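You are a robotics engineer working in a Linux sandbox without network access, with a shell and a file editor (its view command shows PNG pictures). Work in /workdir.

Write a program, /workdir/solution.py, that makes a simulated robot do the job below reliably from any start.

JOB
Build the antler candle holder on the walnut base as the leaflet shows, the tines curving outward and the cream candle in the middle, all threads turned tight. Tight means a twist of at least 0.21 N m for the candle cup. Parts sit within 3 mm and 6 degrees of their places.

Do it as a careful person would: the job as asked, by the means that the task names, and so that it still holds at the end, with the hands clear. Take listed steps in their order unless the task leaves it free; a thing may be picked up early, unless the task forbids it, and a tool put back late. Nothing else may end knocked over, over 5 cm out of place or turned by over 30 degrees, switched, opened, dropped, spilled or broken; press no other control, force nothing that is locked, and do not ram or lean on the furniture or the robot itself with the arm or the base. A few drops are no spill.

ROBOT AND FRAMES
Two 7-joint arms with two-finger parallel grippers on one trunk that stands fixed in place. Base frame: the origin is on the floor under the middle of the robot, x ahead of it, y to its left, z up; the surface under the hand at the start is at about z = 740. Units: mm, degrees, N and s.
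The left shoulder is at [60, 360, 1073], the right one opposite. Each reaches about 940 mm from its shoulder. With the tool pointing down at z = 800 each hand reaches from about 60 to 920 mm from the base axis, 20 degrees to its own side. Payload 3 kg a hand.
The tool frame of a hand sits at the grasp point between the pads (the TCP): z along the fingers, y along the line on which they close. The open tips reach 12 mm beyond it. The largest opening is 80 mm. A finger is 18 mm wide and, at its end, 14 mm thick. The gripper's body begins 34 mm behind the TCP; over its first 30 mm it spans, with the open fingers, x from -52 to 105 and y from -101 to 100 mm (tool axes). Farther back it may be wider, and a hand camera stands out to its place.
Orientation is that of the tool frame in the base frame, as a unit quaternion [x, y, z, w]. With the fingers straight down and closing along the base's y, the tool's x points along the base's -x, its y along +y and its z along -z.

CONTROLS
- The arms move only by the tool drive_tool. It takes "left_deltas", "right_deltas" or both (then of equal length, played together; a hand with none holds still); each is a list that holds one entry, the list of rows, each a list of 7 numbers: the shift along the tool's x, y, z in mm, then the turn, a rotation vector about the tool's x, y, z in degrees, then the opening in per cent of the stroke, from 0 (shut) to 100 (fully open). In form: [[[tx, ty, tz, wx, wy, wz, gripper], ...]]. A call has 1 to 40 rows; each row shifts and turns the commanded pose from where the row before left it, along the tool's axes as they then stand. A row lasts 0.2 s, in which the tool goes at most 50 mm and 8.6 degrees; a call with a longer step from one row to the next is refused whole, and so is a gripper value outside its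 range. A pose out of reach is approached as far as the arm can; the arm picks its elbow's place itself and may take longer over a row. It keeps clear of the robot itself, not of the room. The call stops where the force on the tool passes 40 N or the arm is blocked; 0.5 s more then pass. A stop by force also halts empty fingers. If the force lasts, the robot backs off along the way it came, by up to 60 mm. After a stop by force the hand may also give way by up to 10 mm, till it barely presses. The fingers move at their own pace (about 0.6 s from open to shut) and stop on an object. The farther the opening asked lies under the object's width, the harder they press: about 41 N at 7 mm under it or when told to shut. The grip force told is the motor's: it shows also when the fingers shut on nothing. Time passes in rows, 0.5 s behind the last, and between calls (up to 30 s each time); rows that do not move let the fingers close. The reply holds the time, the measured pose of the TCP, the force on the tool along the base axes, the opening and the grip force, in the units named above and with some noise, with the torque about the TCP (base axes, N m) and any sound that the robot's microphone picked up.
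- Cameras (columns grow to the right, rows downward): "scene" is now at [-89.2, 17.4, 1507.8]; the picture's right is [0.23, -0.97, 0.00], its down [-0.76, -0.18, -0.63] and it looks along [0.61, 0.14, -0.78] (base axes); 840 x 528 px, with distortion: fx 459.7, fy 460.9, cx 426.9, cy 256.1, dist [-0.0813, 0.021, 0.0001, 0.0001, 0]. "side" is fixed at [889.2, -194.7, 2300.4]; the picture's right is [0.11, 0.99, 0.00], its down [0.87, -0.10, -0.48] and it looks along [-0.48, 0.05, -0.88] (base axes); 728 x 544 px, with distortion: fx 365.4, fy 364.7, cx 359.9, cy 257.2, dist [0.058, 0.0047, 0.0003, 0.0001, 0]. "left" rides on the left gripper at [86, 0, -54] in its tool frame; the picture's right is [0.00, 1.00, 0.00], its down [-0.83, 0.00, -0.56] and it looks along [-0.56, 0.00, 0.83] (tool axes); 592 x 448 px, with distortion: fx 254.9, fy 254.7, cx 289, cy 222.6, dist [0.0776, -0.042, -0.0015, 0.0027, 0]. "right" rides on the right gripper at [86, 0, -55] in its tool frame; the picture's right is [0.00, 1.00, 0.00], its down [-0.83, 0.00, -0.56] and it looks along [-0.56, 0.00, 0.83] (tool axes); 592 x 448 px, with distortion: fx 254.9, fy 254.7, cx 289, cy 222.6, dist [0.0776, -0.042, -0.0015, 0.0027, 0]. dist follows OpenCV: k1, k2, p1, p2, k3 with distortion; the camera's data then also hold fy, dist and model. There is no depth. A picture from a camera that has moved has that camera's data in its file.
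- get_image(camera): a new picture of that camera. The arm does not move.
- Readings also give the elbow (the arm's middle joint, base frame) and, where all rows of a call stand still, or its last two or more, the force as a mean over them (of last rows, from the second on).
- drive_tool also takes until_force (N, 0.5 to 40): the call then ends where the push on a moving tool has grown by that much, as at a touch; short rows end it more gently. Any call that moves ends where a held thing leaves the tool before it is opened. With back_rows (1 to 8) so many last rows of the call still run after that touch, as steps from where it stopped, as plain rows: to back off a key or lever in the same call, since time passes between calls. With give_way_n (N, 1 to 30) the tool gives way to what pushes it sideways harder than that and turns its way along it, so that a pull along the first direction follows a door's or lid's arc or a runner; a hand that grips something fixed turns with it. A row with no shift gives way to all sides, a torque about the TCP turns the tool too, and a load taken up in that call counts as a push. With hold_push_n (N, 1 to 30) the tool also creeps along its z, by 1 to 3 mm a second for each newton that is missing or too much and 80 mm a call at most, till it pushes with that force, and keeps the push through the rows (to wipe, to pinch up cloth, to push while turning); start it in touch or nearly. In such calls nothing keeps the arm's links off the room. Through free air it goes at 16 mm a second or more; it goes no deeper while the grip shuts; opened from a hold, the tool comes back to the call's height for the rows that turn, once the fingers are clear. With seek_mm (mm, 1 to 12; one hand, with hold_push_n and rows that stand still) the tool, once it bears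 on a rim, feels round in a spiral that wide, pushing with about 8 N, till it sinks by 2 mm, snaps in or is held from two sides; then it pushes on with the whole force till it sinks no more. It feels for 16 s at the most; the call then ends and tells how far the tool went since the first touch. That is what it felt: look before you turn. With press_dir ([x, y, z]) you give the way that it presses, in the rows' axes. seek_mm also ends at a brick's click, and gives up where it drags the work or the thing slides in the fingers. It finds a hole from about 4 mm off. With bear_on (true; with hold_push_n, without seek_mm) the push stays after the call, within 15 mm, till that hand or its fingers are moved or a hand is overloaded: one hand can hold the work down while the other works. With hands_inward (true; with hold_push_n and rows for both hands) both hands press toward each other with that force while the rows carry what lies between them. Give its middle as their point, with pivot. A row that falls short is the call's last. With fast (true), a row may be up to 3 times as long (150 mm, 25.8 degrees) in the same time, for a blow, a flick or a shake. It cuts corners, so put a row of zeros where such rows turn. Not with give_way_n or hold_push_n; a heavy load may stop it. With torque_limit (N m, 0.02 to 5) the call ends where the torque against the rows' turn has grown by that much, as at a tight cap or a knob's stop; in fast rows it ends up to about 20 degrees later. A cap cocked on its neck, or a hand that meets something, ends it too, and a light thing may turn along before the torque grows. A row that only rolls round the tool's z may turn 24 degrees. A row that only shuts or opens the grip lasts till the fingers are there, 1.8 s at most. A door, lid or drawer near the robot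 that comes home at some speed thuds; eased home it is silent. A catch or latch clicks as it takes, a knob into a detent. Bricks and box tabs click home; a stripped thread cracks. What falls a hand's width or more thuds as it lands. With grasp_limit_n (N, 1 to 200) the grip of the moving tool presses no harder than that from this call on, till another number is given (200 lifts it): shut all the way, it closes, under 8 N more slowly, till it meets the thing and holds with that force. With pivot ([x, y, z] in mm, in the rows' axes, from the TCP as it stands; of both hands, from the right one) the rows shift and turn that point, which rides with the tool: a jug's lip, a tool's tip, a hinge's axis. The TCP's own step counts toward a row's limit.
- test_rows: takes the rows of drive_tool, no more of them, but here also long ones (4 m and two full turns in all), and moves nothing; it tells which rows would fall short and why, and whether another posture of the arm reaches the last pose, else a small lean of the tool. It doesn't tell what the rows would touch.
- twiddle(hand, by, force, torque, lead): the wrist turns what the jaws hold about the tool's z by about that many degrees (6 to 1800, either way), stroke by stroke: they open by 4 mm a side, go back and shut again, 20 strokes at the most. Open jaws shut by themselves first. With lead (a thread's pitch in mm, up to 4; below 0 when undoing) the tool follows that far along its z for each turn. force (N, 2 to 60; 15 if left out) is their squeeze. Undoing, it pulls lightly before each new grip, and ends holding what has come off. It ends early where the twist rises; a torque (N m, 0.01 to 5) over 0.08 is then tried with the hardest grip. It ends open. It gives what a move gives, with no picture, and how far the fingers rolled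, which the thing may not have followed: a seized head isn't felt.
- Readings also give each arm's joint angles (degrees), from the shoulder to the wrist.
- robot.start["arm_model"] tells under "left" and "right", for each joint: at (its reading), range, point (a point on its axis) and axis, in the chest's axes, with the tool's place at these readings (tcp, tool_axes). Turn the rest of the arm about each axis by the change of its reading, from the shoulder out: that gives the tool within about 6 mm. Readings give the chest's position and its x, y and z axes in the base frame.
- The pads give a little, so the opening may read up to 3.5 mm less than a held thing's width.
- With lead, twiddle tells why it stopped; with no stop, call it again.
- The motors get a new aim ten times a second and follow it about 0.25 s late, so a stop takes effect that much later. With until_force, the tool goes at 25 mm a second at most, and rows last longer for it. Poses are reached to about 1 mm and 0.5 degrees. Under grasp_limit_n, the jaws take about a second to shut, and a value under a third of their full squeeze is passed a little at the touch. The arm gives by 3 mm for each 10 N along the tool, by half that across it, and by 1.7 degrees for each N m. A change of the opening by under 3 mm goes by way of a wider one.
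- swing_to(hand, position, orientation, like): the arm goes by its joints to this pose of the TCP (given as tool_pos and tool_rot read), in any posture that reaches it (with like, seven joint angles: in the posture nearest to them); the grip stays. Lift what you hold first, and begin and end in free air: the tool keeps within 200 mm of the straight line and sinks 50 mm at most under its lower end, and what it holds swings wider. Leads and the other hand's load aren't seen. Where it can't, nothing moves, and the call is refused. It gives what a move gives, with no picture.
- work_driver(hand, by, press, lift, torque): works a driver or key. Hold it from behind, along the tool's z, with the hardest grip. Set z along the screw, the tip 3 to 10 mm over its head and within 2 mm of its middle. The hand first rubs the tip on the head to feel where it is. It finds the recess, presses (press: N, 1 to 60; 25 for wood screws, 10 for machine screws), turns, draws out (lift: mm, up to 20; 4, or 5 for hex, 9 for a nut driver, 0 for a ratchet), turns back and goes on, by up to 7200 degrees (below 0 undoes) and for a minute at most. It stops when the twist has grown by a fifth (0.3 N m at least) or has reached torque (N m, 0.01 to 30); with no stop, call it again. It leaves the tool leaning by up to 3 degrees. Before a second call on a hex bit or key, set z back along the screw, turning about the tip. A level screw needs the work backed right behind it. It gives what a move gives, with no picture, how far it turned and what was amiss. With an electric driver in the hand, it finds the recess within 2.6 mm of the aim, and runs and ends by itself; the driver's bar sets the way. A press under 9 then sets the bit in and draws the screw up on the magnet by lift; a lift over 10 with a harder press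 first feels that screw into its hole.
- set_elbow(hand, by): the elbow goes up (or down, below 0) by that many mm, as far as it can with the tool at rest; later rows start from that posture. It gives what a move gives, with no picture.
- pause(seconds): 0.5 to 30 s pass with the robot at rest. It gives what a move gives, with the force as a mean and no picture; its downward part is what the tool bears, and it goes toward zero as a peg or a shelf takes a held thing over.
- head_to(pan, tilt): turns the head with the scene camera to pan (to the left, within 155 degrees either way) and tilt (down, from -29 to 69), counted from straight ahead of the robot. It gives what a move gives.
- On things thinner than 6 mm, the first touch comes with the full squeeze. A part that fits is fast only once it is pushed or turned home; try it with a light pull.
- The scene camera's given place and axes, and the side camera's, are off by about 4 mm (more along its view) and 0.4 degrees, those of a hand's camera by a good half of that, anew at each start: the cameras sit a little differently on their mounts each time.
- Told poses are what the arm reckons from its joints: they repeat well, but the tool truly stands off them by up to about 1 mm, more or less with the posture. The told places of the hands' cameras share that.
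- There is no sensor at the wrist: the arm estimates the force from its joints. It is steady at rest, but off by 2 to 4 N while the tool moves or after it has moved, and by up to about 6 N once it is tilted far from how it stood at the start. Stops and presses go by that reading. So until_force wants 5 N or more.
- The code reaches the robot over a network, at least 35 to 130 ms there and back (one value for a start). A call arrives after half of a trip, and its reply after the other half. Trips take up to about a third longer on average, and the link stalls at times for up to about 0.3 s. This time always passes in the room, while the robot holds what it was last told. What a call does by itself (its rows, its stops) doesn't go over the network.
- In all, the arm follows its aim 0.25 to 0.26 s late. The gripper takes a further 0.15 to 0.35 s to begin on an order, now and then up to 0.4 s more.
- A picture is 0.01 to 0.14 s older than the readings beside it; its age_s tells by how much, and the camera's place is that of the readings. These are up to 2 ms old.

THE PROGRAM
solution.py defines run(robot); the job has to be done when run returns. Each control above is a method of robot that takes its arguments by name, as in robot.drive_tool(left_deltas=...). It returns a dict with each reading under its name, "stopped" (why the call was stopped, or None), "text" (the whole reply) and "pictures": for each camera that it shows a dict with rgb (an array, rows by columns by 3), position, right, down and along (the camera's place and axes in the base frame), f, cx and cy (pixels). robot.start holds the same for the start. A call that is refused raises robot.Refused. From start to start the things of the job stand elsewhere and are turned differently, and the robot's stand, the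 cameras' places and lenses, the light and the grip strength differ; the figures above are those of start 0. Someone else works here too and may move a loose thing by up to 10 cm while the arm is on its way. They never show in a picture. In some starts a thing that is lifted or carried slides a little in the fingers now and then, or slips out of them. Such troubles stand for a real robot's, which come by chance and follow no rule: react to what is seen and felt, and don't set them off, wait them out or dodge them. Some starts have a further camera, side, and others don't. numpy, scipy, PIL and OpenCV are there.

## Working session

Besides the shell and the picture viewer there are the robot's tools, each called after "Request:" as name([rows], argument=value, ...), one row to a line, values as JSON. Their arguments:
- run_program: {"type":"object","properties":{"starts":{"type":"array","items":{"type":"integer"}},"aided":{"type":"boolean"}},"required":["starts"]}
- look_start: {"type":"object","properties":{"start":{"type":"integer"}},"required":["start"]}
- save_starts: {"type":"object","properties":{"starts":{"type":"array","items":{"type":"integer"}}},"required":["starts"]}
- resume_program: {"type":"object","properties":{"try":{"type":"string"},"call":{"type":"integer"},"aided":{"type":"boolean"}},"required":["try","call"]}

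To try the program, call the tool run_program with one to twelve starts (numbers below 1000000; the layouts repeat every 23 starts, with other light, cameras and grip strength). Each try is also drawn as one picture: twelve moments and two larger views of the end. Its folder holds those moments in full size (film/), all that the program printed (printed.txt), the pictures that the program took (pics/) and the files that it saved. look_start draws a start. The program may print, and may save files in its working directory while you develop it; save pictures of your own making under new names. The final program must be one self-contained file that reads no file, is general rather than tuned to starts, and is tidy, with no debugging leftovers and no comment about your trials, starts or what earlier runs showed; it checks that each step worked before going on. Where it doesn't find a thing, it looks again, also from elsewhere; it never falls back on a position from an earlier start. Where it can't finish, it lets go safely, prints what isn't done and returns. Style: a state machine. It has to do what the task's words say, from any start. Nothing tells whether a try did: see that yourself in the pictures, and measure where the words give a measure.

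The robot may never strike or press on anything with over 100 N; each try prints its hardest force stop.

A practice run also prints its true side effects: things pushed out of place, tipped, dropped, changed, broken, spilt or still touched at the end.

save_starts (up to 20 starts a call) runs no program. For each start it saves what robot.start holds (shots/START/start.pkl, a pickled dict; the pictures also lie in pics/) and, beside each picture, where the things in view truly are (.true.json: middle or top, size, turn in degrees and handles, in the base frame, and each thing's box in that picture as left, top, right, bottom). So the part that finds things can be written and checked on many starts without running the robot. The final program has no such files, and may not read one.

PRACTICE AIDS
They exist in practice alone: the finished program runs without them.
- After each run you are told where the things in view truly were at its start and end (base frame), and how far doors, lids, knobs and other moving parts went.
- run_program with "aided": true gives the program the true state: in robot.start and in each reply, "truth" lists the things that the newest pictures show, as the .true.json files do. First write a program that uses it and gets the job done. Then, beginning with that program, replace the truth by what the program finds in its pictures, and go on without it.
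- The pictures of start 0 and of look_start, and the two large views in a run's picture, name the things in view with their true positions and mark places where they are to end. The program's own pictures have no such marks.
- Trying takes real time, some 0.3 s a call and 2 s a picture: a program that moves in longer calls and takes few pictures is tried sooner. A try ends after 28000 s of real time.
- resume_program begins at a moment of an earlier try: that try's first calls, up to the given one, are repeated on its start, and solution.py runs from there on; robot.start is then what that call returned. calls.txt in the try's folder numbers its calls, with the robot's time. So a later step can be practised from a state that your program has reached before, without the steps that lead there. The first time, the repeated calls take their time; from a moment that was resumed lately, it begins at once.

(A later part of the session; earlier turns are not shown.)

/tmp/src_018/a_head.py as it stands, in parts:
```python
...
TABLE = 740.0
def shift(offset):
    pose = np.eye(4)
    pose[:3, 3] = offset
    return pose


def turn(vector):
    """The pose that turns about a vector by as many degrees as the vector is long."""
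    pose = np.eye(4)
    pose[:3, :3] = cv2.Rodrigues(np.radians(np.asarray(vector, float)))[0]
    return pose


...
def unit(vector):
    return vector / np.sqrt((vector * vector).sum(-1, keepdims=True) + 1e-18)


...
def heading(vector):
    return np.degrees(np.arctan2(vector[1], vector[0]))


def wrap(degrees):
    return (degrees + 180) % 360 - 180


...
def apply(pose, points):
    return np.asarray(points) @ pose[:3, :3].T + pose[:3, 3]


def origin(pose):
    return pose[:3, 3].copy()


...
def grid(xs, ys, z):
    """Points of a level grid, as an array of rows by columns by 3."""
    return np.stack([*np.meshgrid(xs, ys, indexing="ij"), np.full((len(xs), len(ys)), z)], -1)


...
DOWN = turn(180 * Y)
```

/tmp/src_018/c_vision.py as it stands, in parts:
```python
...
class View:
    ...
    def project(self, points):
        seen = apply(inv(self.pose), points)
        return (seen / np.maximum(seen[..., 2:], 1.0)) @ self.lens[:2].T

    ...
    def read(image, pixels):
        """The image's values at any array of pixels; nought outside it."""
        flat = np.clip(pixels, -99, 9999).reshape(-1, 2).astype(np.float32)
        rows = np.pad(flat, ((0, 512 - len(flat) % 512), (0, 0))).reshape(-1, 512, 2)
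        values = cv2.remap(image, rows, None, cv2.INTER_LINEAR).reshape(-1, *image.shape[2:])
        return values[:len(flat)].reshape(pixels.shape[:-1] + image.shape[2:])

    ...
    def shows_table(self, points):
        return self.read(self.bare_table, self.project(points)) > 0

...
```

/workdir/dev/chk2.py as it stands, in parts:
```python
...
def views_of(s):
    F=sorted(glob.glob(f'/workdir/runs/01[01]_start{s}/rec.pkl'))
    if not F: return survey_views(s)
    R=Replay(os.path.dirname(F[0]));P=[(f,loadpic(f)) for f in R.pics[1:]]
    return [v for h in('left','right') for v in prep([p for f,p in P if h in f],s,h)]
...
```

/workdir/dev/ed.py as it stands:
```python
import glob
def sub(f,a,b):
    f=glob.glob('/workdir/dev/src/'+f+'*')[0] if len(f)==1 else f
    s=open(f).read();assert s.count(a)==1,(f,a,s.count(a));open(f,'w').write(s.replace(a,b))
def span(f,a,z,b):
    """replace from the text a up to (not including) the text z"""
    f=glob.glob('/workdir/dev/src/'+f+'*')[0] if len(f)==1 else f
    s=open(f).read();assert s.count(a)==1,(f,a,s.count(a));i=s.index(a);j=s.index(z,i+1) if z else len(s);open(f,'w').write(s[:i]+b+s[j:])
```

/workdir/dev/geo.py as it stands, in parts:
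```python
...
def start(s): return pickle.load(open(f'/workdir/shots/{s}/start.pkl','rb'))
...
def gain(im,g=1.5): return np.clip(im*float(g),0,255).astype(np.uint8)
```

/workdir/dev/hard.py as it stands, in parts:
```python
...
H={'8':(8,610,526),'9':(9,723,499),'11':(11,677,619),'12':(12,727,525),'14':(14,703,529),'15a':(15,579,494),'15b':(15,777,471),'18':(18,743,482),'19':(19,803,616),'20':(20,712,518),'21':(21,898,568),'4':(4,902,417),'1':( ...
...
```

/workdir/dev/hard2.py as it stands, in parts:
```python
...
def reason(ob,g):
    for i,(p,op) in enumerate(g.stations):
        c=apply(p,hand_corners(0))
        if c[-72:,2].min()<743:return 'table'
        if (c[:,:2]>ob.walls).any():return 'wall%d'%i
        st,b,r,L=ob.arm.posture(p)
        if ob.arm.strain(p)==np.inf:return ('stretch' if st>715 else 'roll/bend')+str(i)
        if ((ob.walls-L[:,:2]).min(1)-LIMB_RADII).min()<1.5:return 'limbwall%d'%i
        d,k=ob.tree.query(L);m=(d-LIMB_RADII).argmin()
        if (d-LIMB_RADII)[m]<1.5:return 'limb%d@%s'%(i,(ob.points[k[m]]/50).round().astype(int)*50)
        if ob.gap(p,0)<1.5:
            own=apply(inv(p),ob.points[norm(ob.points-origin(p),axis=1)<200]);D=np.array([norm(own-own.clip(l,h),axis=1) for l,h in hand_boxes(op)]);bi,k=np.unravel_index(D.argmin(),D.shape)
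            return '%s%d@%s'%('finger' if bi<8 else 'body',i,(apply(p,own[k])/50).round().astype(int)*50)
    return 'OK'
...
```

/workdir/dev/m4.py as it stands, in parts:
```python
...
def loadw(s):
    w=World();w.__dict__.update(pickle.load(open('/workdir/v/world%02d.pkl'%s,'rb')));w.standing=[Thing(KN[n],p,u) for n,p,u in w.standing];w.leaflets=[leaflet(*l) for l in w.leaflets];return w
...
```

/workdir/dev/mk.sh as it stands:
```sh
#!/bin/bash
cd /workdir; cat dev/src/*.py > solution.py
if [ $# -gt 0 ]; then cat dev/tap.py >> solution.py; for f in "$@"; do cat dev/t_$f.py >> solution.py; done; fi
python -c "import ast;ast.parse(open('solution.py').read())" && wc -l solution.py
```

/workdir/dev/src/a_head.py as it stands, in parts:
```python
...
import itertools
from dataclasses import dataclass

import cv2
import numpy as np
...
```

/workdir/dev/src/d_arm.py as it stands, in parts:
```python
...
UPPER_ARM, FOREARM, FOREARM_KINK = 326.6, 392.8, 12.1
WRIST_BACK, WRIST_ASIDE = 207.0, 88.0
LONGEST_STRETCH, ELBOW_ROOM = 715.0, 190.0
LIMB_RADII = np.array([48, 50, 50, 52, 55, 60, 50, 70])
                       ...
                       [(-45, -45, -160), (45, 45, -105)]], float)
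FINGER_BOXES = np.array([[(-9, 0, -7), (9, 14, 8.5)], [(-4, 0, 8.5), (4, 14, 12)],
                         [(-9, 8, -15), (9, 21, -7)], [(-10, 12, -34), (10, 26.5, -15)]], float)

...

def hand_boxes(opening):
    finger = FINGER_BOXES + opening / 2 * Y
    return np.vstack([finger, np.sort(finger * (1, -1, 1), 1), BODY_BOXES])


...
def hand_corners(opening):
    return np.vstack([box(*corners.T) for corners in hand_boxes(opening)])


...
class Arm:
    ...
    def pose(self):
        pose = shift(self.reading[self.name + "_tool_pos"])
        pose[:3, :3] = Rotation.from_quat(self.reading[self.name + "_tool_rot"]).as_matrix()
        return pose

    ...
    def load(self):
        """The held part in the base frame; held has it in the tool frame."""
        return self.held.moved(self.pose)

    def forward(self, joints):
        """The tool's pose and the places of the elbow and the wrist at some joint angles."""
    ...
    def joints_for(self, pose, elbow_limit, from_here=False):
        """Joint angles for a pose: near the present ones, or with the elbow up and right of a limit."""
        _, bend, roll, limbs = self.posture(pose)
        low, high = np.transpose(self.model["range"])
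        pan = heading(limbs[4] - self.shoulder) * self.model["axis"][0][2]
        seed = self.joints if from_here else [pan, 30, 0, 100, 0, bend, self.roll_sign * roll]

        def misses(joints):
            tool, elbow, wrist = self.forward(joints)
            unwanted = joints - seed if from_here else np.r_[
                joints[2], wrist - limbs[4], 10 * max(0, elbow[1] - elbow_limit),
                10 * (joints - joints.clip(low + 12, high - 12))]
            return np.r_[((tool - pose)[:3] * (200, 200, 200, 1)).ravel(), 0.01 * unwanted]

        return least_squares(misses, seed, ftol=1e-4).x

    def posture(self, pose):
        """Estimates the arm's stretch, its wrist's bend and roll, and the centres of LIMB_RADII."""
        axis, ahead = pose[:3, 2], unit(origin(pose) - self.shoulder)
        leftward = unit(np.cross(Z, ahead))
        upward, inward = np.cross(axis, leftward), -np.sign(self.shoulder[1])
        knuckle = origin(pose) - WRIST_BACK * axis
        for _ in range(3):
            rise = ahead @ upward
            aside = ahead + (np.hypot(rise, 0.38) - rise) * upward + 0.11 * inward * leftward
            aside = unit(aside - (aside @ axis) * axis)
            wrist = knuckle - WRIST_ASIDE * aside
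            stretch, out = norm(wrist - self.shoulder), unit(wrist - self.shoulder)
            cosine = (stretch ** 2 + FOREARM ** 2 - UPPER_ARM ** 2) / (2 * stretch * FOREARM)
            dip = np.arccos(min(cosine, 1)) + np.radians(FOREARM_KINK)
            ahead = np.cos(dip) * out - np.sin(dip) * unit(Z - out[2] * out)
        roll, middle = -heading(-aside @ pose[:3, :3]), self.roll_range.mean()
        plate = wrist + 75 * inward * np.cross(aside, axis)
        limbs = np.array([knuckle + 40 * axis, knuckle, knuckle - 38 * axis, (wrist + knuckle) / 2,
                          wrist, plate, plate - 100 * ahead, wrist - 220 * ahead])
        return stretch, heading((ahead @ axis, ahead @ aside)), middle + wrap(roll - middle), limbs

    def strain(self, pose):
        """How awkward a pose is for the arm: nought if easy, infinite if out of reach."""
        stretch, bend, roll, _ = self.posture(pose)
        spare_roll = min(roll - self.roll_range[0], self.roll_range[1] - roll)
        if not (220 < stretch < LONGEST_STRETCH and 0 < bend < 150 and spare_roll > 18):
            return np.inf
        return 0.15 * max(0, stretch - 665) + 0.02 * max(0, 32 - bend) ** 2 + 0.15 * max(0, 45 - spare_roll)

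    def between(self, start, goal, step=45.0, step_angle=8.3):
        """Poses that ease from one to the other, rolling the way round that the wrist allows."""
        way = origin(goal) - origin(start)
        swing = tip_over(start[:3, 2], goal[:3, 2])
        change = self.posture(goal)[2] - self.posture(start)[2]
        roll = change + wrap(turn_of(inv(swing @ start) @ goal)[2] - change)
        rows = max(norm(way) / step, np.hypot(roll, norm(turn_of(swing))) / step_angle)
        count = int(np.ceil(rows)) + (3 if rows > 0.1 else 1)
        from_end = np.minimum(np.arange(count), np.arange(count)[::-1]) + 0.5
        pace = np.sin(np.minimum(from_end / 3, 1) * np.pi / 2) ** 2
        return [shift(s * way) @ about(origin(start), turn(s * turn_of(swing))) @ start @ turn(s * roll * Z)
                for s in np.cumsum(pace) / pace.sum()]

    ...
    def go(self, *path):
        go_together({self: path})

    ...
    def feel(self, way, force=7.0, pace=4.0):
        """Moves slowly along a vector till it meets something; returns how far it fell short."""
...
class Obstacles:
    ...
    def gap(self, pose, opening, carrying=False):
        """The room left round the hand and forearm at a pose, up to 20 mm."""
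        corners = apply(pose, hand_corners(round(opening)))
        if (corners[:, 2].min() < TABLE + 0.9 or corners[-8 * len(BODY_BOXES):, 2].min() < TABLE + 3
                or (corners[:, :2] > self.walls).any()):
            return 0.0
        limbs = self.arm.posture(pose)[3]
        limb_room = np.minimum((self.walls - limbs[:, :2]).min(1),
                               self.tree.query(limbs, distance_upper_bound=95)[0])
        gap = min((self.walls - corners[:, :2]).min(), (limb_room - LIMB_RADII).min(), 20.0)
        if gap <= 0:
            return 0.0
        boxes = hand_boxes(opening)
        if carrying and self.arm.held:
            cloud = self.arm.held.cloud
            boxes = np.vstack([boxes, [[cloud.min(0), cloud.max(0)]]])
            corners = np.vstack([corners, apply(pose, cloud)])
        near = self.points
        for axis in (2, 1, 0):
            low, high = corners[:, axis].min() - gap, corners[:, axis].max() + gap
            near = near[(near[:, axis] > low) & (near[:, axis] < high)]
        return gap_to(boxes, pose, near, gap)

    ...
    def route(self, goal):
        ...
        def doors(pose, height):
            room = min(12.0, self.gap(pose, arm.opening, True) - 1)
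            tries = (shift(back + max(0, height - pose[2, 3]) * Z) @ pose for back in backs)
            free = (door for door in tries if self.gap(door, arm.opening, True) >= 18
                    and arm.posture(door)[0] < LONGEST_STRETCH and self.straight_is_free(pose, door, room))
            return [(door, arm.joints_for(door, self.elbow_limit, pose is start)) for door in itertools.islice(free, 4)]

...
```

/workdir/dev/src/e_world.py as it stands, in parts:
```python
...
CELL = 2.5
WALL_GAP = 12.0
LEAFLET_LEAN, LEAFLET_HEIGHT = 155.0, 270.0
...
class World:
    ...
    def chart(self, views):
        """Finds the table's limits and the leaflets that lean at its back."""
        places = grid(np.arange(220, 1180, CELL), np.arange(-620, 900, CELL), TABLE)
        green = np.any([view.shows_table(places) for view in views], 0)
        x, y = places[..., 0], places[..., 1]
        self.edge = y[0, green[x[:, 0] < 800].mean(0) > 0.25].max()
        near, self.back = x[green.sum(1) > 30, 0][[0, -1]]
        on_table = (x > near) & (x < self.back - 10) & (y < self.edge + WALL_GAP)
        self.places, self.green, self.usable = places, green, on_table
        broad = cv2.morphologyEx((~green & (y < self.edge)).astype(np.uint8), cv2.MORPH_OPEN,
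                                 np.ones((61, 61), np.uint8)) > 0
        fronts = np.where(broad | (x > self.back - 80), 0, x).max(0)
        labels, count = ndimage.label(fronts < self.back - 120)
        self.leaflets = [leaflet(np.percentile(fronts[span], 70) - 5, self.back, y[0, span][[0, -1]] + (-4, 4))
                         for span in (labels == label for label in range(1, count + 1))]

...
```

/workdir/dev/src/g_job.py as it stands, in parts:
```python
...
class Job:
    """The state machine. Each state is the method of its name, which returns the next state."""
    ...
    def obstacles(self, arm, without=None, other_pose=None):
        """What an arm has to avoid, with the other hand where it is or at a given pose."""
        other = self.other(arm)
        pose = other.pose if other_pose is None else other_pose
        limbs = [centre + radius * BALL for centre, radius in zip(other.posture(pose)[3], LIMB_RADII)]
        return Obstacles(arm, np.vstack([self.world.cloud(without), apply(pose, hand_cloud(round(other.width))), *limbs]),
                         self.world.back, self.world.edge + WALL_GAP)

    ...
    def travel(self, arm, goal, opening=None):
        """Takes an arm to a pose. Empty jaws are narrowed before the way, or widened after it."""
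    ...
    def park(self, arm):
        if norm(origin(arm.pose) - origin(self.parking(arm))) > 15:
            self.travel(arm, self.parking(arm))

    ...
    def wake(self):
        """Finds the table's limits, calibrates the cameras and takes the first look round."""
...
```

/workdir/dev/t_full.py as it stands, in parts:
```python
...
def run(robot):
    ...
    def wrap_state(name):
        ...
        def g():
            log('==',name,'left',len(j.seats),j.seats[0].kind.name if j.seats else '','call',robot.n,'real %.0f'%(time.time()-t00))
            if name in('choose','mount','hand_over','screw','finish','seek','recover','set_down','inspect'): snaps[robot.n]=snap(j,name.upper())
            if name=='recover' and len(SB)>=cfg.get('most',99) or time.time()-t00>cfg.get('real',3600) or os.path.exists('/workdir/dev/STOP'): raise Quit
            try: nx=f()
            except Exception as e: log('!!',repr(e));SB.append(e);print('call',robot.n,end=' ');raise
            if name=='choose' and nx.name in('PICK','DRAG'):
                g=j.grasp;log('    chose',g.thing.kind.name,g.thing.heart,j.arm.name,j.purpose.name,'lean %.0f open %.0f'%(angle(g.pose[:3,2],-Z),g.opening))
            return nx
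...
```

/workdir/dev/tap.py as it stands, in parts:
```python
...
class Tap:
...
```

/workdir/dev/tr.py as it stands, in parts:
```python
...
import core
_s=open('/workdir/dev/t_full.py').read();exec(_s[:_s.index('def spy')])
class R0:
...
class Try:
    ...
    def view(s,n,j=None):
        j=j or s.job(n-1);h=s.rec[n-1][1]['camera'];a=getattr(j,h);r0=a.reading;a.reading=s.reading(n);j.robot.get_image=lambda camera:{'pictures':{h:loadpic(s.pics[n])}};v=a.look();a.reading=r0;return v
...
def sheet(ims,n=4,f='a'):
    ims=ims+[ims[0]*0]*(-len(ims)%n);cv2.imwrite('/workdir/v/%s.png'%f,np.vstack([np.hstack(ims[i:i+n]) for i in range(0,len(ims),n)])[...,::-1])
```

```bash
cd /workdir; python - <<'E'
import json
for c in('scene','side'):
    T=json.load(open('shots/8/pics/000_%s.true.json'%c))
    T=T if isinstance(T,list) else T.get('things',T)
    for t in T: print(c,{k:v for k,v in t.items() if k!='box'})
    break
T=json.load(open('shots/21/pics/000_scene.true.json'))
for t in T:
    if 'tine' in t['name']: print(t)
E
sed -n 9,18p dev/e4.py; grep -i wall runs/006_start*/printed.txt
```

```text
scene {'name': 'walnut base', 'centre': [581.0, 246.0, 797.0], 'size': [290.0, 95.0, 113.0], 'yaw': 174.0, 'tilt': 0, 'foot_top_z': [740.0, 853.0]}
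scene {'name': 'knobbly antler crown', 'centre': [684.0, -25.0, 753.0], 'size': [48.0, 46.0, 26.0], 'yaw': -58.0, 'tilt': 0, 'foot_top_z': [740.0, 766.0]}
scene {'name': 'antler sleeve', 'centre': [557.0, -170.0, 757.0], 'size': [31.0, 29.0, 34.0], 'yaw': -69.0, 'tilt': 0, 'foot_top_z': [740.0, 774.0]}
scene {'name': 'drip pan', 'centre': [651.0, -164.0, 745.0], 'size': [56.0, 56.0, 11.0], 'yaw': 44.0, 'tilt': 0, 'foot_top_z': [740.0, 751.0]}
scene {'name': 'candle', 'centre': [700.0, 364.0, 783.0], 'size': [22.0, 22.0, 77.0], 'yaw': 87.0, 'tilt': 0, 'foot_top_z': [745.0, 822.0]}
scene {'name': 'antler sleeve', 'centre': [853.0, -180.0, 757.0], 'size': [31.0, 29.0, 34.0], 'yaw': -107.0, 'tilt': 0, 'foot_top_z': [740.0, 774.0]}
scene {'name': 'drip pan', 'centre': [578.0, -259.0, 745.0], 'size': [56.0, 56.0, 11.0], 'yaw': -109.0, 'tilt': 0, 'foot_top_z': [740.0, 751.0]}
scene {'name': 'candle', 'centre': [630.0, 368.0, 783.0], 'size': [22.0, 22.0, 77.0], 'yaw': 87.0, 'tilt': 0, 'foot_top_z': [745.0, 822.0]}
scene {'name': 'antler sleeve', 'centre': [814.0, 144.0, 757.0], 'size': [31.0, 29.0, 34.0], 'yaw': -68.0, 'tilt': 0, 'foot_top_z': [740.0, 774.0]}
scene {'name': 'drip pan', 'centre': [821.0, -18.0, 745.0], 'size': [56.0, 56.0, 11.0], 'yaw': 128.0, 'tilt': 0, 'foot_top_z': [740.0, 751.0]}
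scene {'name': 'candle', 'centre': [770.0, 361.0, 783.0], 'size': [22.0, 22.0, 77.0], 'yaw': 87.0, 'tilt': 0, 'foot_top_z': [745.0, 822.0]}
scene {'name': 'antler tine', 'centre': [610.0, 526.0, 746.0], 'size': [18.0, 41.0, 93.0], 'yaw': -113.0, 'tilt': 92, 'foot_top_z': [733.0, 759.0]}
scene {'name': 'antler tine', 'centre': [631.0, 104.0, 746.0], 'size': [18.0, 41.0, 93.0], 'yaw': 70.0, 'tilt': 92, 'foot_top_z': [733.0, 759.0]}
scene {'name': 'antler tine', 'centre': [876.0, 451.0, 746.0], 'size': [18.0, 41.0, 93.0], 'yaw': 12.0, 'tilt': 92, 'foot_top_z': [733.0, 759.0]}
scene {'name': 'antler tine', 'centre': [798.0, 270.0, 746.0], 'size': [18.0, 41.0, 93.0], 'yaw': 86.0, 'tilt': 92, 'foot_top_z': [733.0, 759.0]}
scene {'name': 'candle cup', 'centre': [596.0, 15.0, 756.0], 'size': [30.0, 30.0, 32.0], 'yaw': -81.0, 'tilt': 0, 'foot_top_z': [740.0, 772.0]}
def wall(start):
    X,Y=np.meshgrid(np.arange(300,900,4.),np.arange(-300,1000,2.),indexing='ij');G=0
    for c in('scene','left'):
        p=start['pictures'][c];L=np.log(cv2.GaussianBlur(p['rgb'].astype(np.float32),(0,0),1.2)+3)
        uv=proj(p,np.stack([X,Y,X*0+740],-1)).astype(np.float32)
        a=cv2.remap(L[...,0]-L[...,1],uv[...,0],uv[...,1],cv2.INTER_LINEAR,borderValue=9)
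        G=G|(a<np.percentile(a[a<2],15)+.06)
    return Y[0][np.nonzero(G.mean(0)>.3)[0].max()]
CP=np.array([86,0,-54.5])
def run(robot):
runs/006_start0/printed.txt:wall 546.0 3234.8074901103973
runs/006_start20/printed.txt:wall 554.0 3273.0241491794586
runs/006_start21/printed.txt:wall 646.0 3232.4124274253845
runs/006_start4/printed.txt:wall 542.0 3232.382784843445
runs/006_start7/printed.txt:wall 588.0 3272.636610031128
runs/006_start8/printed.txt:wall 540.0 3233.736231327057Traceback (most recent call last):
  File "<stdin>", line 9, in <module>
TypeError: string indices must be integers, not 'str'
```

```bash
cd /workdir; cat > dev/q3.py <<'E'
from hard import *
ims=[]
for k,(s,x,y) in H.items():
    w=loadw(s);c=np.array([x,y,748.]);v=min(views_of(s),key=lambda v:norm(origin(v.pose)-c))
    a=np.arange(150,-150,-1.);im=gain(v.read(v.rgb,v.project(grid(x+a,y+a,748.))),1.8);kk=int(150-(w.edge+17-y));cv2.line(im,(kk,0),(kk,300),(255,255,0))
    ims.append(cv2.putText(im,'%s (%d,%d)'%(k,x,y),(130,20),0,.6,(255,255,0),2))
sheet(ims,5)
E
python dev/q3.py
```

```text
(no output)
```

View /workdir/v/a.png

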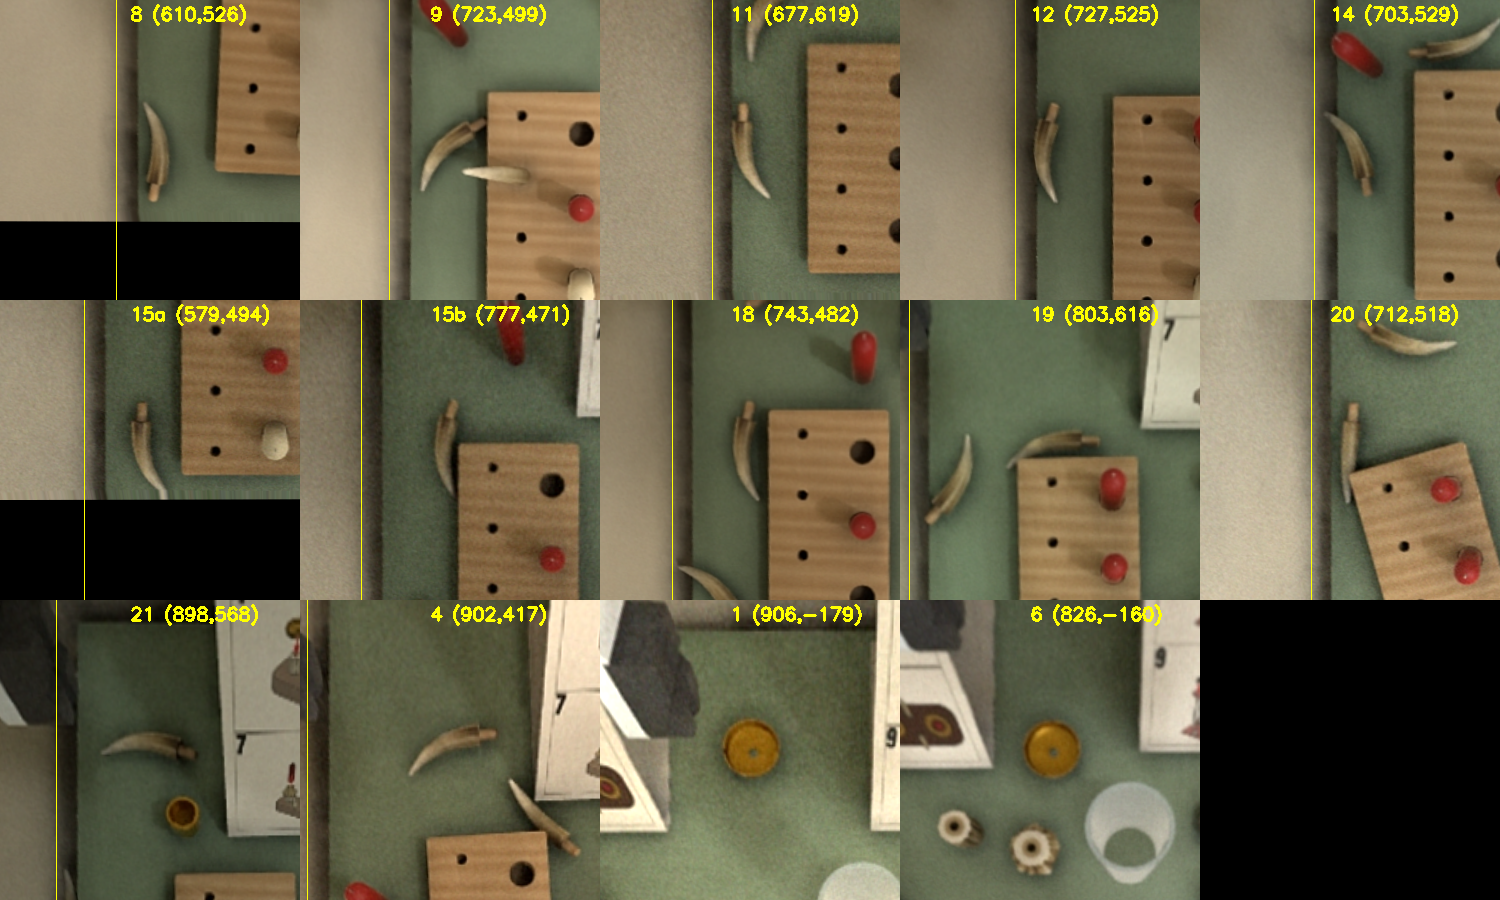

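```bash
cd /workdir; python - <<'E'
import sys;sys.path.insert(0,'dev')
from ed import *
sub('dev/t_full.py',"('PICK','DRAG')","('PICK','NUDGE')")
sub('e',"WALL_GAP = 12.0","WALL_GAP = 17.0")
sub('e',"""        near, self.back =""","""        above = max(views, key=lambda view: view.pose[1, 3])
        strip = grid(np.arange(400, 900, CELL), self.edge + np.arange(-10, 10, 0.25), TABLE)
        shown = above.shows_table(strip).sum(0)
        self.edge = strip[0, shown >= shown.max() / 2, 1].max()
        near, self.back =""")
E
cat > dev/t_wall.py <<'E'

def run(robot):
    robot=Tap(robot);j=Job(robot);j.wake();w=j.world;a=j.left;print('edge',w.edge)
    j.park(j.right)
    for x,lean in((600,-55),(600,-40),(600,-30),(600,-20),(600,-10),(600,0),(720,-50),(720,-30)):
        p=shift((x,w.edge-70,900))@turn(90*Z)@DOWN@turn(lean*Y)
        over=apply(p,hand_corners(0))[:,1].max()-p[1,3];p[1,3]=w.edge+17-over-22
        try:
            j.travel(a,p,0.)
            a.feel(45*Y,5.5,1.0);r=robot.pause(seconds=1);a.reading=r
            print(x,lean,'strain %.1f'%a.strain(p),'tcp',origin(a.pose),'model wall %.1f'%apply(a.pose,hand_corners(0))[:,1].max(),'F',r['left_contact_force'],'T',r['left_torque'],'q',a.joints,r['left_elbow'])
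            a.go(p)
        except Exception as e: print(x,lean,a.strain(p),e)
E
dev/mk.sh wall
```

```text
2056 solution.py
```

Request:
run_program(starts=[8], aided=true)

```text
start 8: the program ran to its end; ended at 150 s after 52 calls; force stops 0; side effects: none; picture: runs/019_start8/film.png
truly, at the start (base frame, mm): walnut base middle [581.0, 246.0, 797.0], turned 174.0 degrees; knobbly antler crown middle [684.0, -25.0, 753.0], turned -58.0 degrees; antler sleeve middle [557.0, -170.0, 757.0], turned -69.0 degrees; drip pan middle [651.0, -164.0, 745.0], turned 44.0 degrees; candle middle [700.0, 364.0, 783.0], turned 87.0 degrees; antler sleeve middle [853.0, -180.0, 757.0], turned -107.0 degrees; drip pan middle [578.0, -259.0, 745.0], turned -109.0 degrees; candle middle [630.0, 368.0, 783.0], turned 87.0 degrees; antler sleeve middle [814.0, 144.0, 757.0], turned -68.0 degrees; drip pan middle [821.0, -18.0, 745.0], turned 128.0 degrees; candle middle [770.0, 361.0, 783.0], turned 87.0 degrees; antler tine middle [610.0, 526.0, 746.0], turned -113.0 degrees; antler tine middle [631.0, 104.0, 746.0], turned 70.0 degrees; antler tine middle [876.0, 451.0, 746.0], turned 12.0 degrees; antler tine middle [798.0, 270.0, 746.0], turned 86.0 degrees; candle cup middle [596.0, 15.0, 756.0], turned -81.0 degrees
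truly, at the end (base frame, mm): walnut base middle [581.0, 246.0, 797.0], turned 174.0 degrees; knobbly antler crown middle [684.0, -25.0, 753.0], turned -58.0 degrees; antler sleeve middle [557.0, -170.0, 757.0], turned -69.0 degrees; drip pan middle [651.0, -164.0, 745.0], turned 44.0 degrees; candle middle [700.0, 364.0, 783.0], turned 87.0 degrees; antler sleeve middle [853.0, -180.0, 757.0], turned -107.0 degrees; drip pan middle [578.0, -259.0, 745.0], turned -109.0 degrees; candle middle [630.0, 368.0, 783.0], turned 87.0 degrees; antler sleeve middle [814.0, 144.0, 757.0], turned -68.0 degrees; drip pan middle [821.0, -18.0, 745.0], turned 128.0 degrees; candle middle [770.0, 361.0, 783.0], turned 87.0 degrees; antler tine middle [610.0, 526.0, 746.0], turned -113.0 degrees; antler tine middle [631.0, 104.0, 746.0], turned 70.0 degrees; antler tine middle [876.0, 451.0, 746.0], turned 12.0 degrees; antler tine middle [798.0, 270.0, 746.0], turned 86.0 degrees; candle cup middle [596.0, 15.0, 756.0], turned -81.0 degrees
edge 543.5
600 -55 strain inf tcp [600.1 545.  900.2] model wall 557.2 F [-3.2, 0.1, 0.9] T [-0.12, -0.29, -0.24] q [-118.8  -55.9  109.7  128.7   -7.7   28.1   98.9] [261.9, 155.0, 1227.2]
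600 -40 strain inf tcp [599.9 545.4 901.2] model wall 557.8 F [-2.4, -0.3, 1.4] T [-0.2, -0.38, -0.04] q [-125.6  -42.5  113.5  128.9   -3.1   27.8   89. ] [260.1, 210.8, 1284.1]
600 -30 strain inf tcp [600.2 537.4 901.3] model wall 559.5 F [-2.5, -1.9, 0.9] T [0.0, -0.5, 0.1] q [-130.6  -35.   117.6  128.3    1.5   29.8   81.8] [254.0, 245.8, 1310.0]
600 -20 strain inf tcp [600.4 526.5 900.5] model wall 559.7 F [-1.5, -0.8, 0.5] T [-0.02, -0.23, 0.04] q [-136.3  -29.2  122.8  127.4    8.2   32.7   74. ] [247.0, 277.0, 1327.0]
600 -10 strain 3.2 tcp [600.2 517.  900.5] model wall 559.9 F [-0.7, -0.6, -0.8] T [-0.16, -0.15, 0.13] q [-143.2  -24.8  128.9  126.3   15.3   36.1   66.5] [242.1, 304.2, 1338.0]
600 0 strain 1.5 tcp [600.6 508.2 900.2] model wall 560.1 F [-0.3, -1.5, -1.4] T [-0.18, -0.18, 0.26] q [-141.8  -27.4  125.5  123.4   32.    44.5   52.8] [249.1, 296.0, 1331.0]
720 -50 strain inf tcp [720.2 544.8 899.4] model wall 557.1 F [-4.4, -0.6, 0.7] T [-0.08, -0.46, -0.2] q [ 15.8  39.7 -26.1  98.5 -46.   50.6 117.8] [319.0, 323.9, 1269.0]
720 -30 strain inf tcp [720.  537.6 900.3] model wall 559.4 F [-2.7, -2.1, 0.4] T [-0.06, -0.27, 0.1] q [  0.7  34.3 -12.   99.2 -32.4  47.  103.5] [305.2, 374.0, 1289.0]
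```

```bash
cd /workdir; cat > dev/q4.py <<'E'
from tr import *
j=Job(R0(start(8)));a=j.left;print(a.model['range'],a.roll_sign,a.roll_range)
for x,lean in((600,-55),(600,-40),(600,-30),(600,-20),(600,-10),(600,0),(720,-50),(720,-30)):
    p=shift((x,540,900))@turn(90*Z)@DOWN@turn(lean*Y);print(x,lean,np.array(a.posture(p)[:3]),a.joints_for(p,560-190))
E
python dev/q4.py; grep -n -i "swi\|refus" runs/019_start8/log.txt | cut -c1-200
```

```text
[[-164.0, 164.0], [-99.0, 99.0], [-164.0, 164.0], [6.0, 174.0], [-164.0, 164.0], [-33.0, 179.0], [-209.0, 119.0]] -1.0 [-119.  209.]
600 -55 [ 473.34   58.37 -128.76] [ 58.9   50.09 -68.13 128.25 -19.52  29.96 107.72]
600 -40 [ 471.26   46.78 -120.33] [ 42.71  30.   -55.22 127.58 -29.93  32.06 107.89]
600 -30 [ 471.05   40.86 -112.24] [ 13.38  18.96 -27.37 126.26 -37.    35.89 107.95]
600 -20 [ 472.16   37.23 -102.22] [  7.46  17.8  -23.06 126.32 -22.57  34.24  94.09]
600 -10 [475.74  36.63 -90.71] [  8.35  18.25 -25.25 125.35  -3.36  35.38  77.08]
600 0 [483.24  39.38 -78.84] [  9.21  19.59 -27.92 122.77  13.96  40.63  61.98]
720 -50 [ 586.31   60.11 -120.45] [ 32.    46.97 -45.39 100.21 -27.3   44.04 107.94]
720 -30 [ 585.14   49.89 -107.83] [  2.37  34.56 -14.15  99.21 -30.61  46.32 102.23]
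20:16 r swi 0 t 47.4 p [ 389.7 -520.1 1019.9] F [-1 -2  0] Tz 0.05 w 80.0 0 q -22 -29 -4 155 -2 54 -24 ey -336
22:18 l swi 0 t 56.3 p [ 520.1  526.4 1035.5] F [-4  0  2] Tz 0.02 w 0.0 33 q -86 -32 77 142 -35 42 107 ey 201
48:44 l swi 0 t 129.9 p [ 640.2  526.6 1089.7] F [-4  2  0] Tz -0.17 w 0.0 34 q 23 9 -28 113 -51 66 110 ey 348
53:49 l swi 0 t 141.7 p [719.5 516.6 900.1] F [-3  0  0] Tz -0.06 w 0.0 34 q 2 34 -11 100 -32 48 105 ey 368
```

```bash
cd /workdir; python - <<'E'
import sys;sys.path.insert(0,'dev')
from ed import *
sub('d',"""FINGER_BOXES = np.array([[(-9, 0, -7), (9, 14, 8.5)], [(-4, 0, 8.5), (4, 14, 12)],
                         [(-9, 8, -15), (9, 21, -7)], [(-10, 12, -34), (10, 26.5, -15)]], float)""","""FINGER_BOXES = np.array([[(-9, 0, -7), (9, 14, 12)], [(-9, 8, -15), (9, 21, -7)],
                         [(-10, 12, -34), (10, 26.5, -15)]], float)""")
sub('e',"WALL_GAP = 17.0","WALL_GAP = 16.5")
E
cat > dev/q5.py <<'E'
from tr import *
sh=(np.arange(120000)[:,None]*(0.819173,0.671044,0.549700))%1
A=np.c_[360*sh[:,0],90*sh[:,1]-45,110*sh[:,2]-45]
R=(Rotation.from_euler('z',A[:,:1],degrees=True)*Rotation.from_euler('y',180,degrees=True)*Rotation.from_euler('XY',A[:,1:],degrees=True)).as_matrix().astype(np.float32)
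for op in(0,40,80):
    C=np.float32(hand_corners(op));P=np.einsum('nij,kj->nki',R,C);P[...,2]-=P[:,:48,2].min(1,keepdims=True)-1.5
    F=np.float32(np.vstack([np.linspace(c,c-19*Z,10) for c in C[:48] if c[2]==12]));Q=np.einsum('nij,kj->nki',R,F);Q[...,2]-=Q[...,2].min(1,keepdims=True)-1.5
    for r in(3,9):
        # the axis of a lying cylinder that the finger touches
        ax=np.where(Q[...,2]<2*r,Q[...,1]-np.sqrt((r*r-(Q[...,2]-r)**2).clip(0)),999).min(1);over=P[...,1].max(1)-ax
        o=[]
        for d in(999,110,80,55):
            ok=(P[:,48:,2].min(1)>3)&(np.where(P[...,1]<ax[:,None]-d,P[...,2],99).min(1)>28);k=np.where(ok,over,999).argmin();o.append('d%d: %.0f %s n%d'%(d,over[k],A[k].round(),(ok&(over<over[k]+5)).sum()))
        print(op,r,*o,sep=' | ')
E
python dev/q5.py
```

```text
0 | 3 | d999: 24 [ 90.  -4. -33.] n139 | d110: 25 [270.   3.  52.] n51 | d80: 29 [270.  -5.  50.] n42 | d55: 43 [108.  23. -18.] n117
0 | 9 | d999: 35 [ 90.  -4. -33.] n121 | d110: 37 [ 89. -13. -32.] n127 | d80: 41 [270.   3.  52.] n53 | d55: 45 [270.  -5.  50.] n34
40 | 3 | d999: 20 [ 89.  26. -37.] n163 | d110: 20 [270. -15.  55.] n57 | d80: 25 [259. -10.  52.] n81 | d55: 37 [ 92.  33. -23.] n107
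40 | 9 | d999: 32 [ 94. -19. -37.] n128 | d110: 34 [ 89. -27. -35.] n95 | d80: 37 [270. -15.  55.] n41 | d55: 42 [269. -13.  52.] n26
80 | 3 | d999: 17 [237. -19.  56.] n688 | d110: 17 [237. -19.  56.] n304 | d80: 18 [270.  19.  56.] n33 | d55: 29 [ 87.  37. -31.] n130
80 | 9 | d999: 31 [100. -15. -35.] n600 | d110: 32 [ 92. -17. -36.] n275 | d80: 34 [255. -20.  57.] n208 | d55: 34 [276.  17.  56.] n15
```

```bash
cd /workdir; python - <<'E'
import sys;sys.path.insert(0,'dev')
from ed import *
span('d',"    def posture(self, pose):","    def between(",'''    def swivelled(self, pose, swivel):
        """The posture at a pose with the elbow swung inward from straight up, by radians."""
        axis, ahead = pose[:3, 2], unit(origin(pose) - self.shoulder)
        leftward = unit(np.cross(Z, ahead))
        upward, inward = np.cross(axis, leftward), -np.sign(self.shoulder[1])
        up = np.cos(swivel) * Z + np.sin(swivel) * inward * leftward
        knuckle = origin(pose) - WRIST_BACK * axis
        for _ in range(3):
            rise = ahead @ upward
            aside = ahead + (np.hypot(rise, 0.38) - rise) * upward + 0.11 * inward * leftward
            aside = unit(aside - (aside @ axis) * axis)
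            wrist = knuckle - WRIST_ASIDE * aside
            stretch, out = norm(wrist - self.shoulder), unit(wrist - self.shoulder)
            cosine = (stretch ** 2 + FOREARM ** 2 - UPPER_ARM ** 2) / (2 * stretch * FOREARM)
            dip = np.arccos(min(cosine, 1)) + np.radians(FOREARM_KINK)
            ahead = np.cos(dip) * out - np.sin(dip) * unit(up - up @ out * out)
        roll, middle = -heading(-aside @ pose[:3, :3]), self.roll_range.mean()
        plate = wrist + 75 * inward * np.cross(aside, axis)
        limbs = np.array([knuckle + 40 * axis, knuckle, knuckle - 38 * axis, (wrist + knuckle) / 2,
                          wrist, plate, plate - 100 * ahead, wrist - 220 * ahead])
        return Posture(stretch, heading((ahead @ axis, ahead @ aside)), middle + wrap(roll - middle),
                       np.ptp(self.roll_range) / 2 - abs(wrap(roll - middle)), swivel, limbs)

    def posture(self, pose):
        """How the arm is likely to stand: elbow up, unless the wrist needs more room to roll."""
        posture = self.swivelled(pose, 0.0)
        for swivel in (0.25, 0.5, 0.75):
            if posture.spare_roll < LEAST_SPARE_ROLL:
                posture = max(posture, self.swivelled(pose, swivel), key=lambda p: p.spare_roll)
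        return posture

    def strain(self, pose):
        """How awkward a pose is for the arm: nought if easy, infinite if out of reach."""
        stretch, bend, _, spare_roll, swivel, _ = self.posture(pose)
        if not (220 < stretch < LONGEST_STRETCH and 0 < bend < 150 and spare_roll > LEAST_SPARE_ROLL):
            return np.inf
        return (0.15 * max(0, stretch - 665) + 0.02 * max(0, 32 - bend) ** 2
                + 0.15 * max(0, 45 - spare_roll) + 12 * swivel)

''')
sub('d',"LONGEST_STRETCH, ELBOW_ROOM = 715.0, 190.0","LONGEST_STRETCH, LEAST_SPARE_ROLL, ELBOW_ROOM = 715.0, 18.0, 195.0")
sub('d','''def hand_boxes(opening):''','''class Posture(NamedTuple):
    """How an arm stands: shoulder to wrist, the wrist's angles and the centres of LIMB_RADII."""

    stretch: float
    bend: float
    roll: float
    spare_roll: float
    swivel: float
    limbs: np.ndarray


def hand_boxes(opening):''')
sub('a',"from dataclasses import dataclass\n","from dataclasses import dataclass\nfrom typing import NamedTuple\n")
sub('d',"_, bend, roll, limbs = self.posture(pose)","_, bend, roll, _, _, limbs = self.posture(pose)")
sub('d',"self.posture(goal)[2] - self.posture(start)[2]","self.posture(goal).roll - self.posture(start).roll")
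sub('d',"self.arm.posture(pose)[3]","self.arm.posture(pose).limbs")
sub('d',"arm.posture(door)[0]","arm.posture(door).stretch")
sub('g',"other.posture(pose)[3]","other.posture(pose).limbs")
for f in('dev/tr.py','dev/hard2.py'): sub(f,"st,b,r,L=ob","st,b,r,_,_,L=ob")
E
cat > dev/q4.py <<'E'
from tr import *
j=Job(R0(start(8)));a=j.left
for z in(900,755):
  for x,lean in((600,-55),(600,-40),(600,-30),(600,-20),(720,-50),(720,-30),(800,-30)):
    p=shift((x,540,z))@turn(90*Z)@DOWN@turn(lean*Y);q=a.joints_for(p,560-195);t,e,w=a.forward(q);print(x,lean,np.array(a.posture(p)[:5]),q.round(),e.round(),(w-a.posture(p).limbs[4]).round())
E
python dev/q4.py
```

```text
600 -55 [ 457.64   31.06 -106.72   12.28    0.75] [ 59.  50. -68. 128. -19.  30. 107.] [ 261.  174. 1251.] [0. 0. 1.]
600 -40 [454.54  28.08 -87.7   31.3    0.75] [ 44.  31. -56. 128. -29.  32. 107.] [ 252.  272. 1322.] [ 4. 22. 19.]
600 -30 [458.25  29.39 -88.96  30.04   0.5 ] [ 15.  19. -29. 126. -36.  36. 107.] [ 237.  354. 1348.] [ 4. 24. 14.]
600 -20 [465.52  32.29 -90.05  28.95   0.25] [ 10.  18. -26. 126. -21.  34.  93.] [ 233.  365. 1350.] [0. 4. 2.]
720 -50 [574.7   41.13 -99.25  19.75   0.75] [ 33.  47. -46. 100. -26.  44. 107.] [ 321.  264. 1245.] [3. 8. 9.]
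720 -30 [580.43  44.21 -99.89  19.11   0.25] [  4.  35. -16.  99. -29.  46. 101.] [ 307.  365. 1287.] [0. 2. 1.]
800 -30 [658.4   54.86 -97.07  21.93   0.25] [  4.  49. -17.  75. -21.  55.  95.] [ 352.  365. 1219.] [-0. -3. -2.]
600 -55 [ 491.93   25.18 -117.13    1.87    0.75] [ 52.  71. -56. 121.  -2.  22. 107.] [ 306.  154. 1134.] [ -6.  -8. -11.]
600 -40 [480.91  16.99 -95.51  23.49   0.75] [ 40.  56. -48. 123.  -5.  17. 101.] [ 324.  220. 1205.] [1. 6. 5.]
600 -30 [479.48  16.21 -96.03  22.97   0.5 ] [ 23.  44. -36. 123. -19.  17. 104.] [ 326.  299. 1252.] [ 2. 10.  6.]
600 -20 [483.36  17.91 -97.35  21.65   0.25] [  6.  38. -22. 123. -21.  18.  99.] [ 317.  365. 1274.] [0. 2. 1.]
720 -50 [ 600.51   35.67 -108.03   10.97    0.75] [ 33.  69. -47.  94. -11.  35. 107.] [ 357.  239. 1135.] [-0. -1. -1.]
720 -30 [594.08  31.53 -96.22  22.78   0.5 ] [  5.  52. -18.  95. -28.  35. 107.] [ 358.  360. 1207.] [ 3. 14.  8.]
800 -30 [671.38  45.08 -95.41  23.59   0.5 ] [  4.  65. -19.  69. -18.  46.  99.] [ 381.  365. 1134.] [1. 4. 2.]
```

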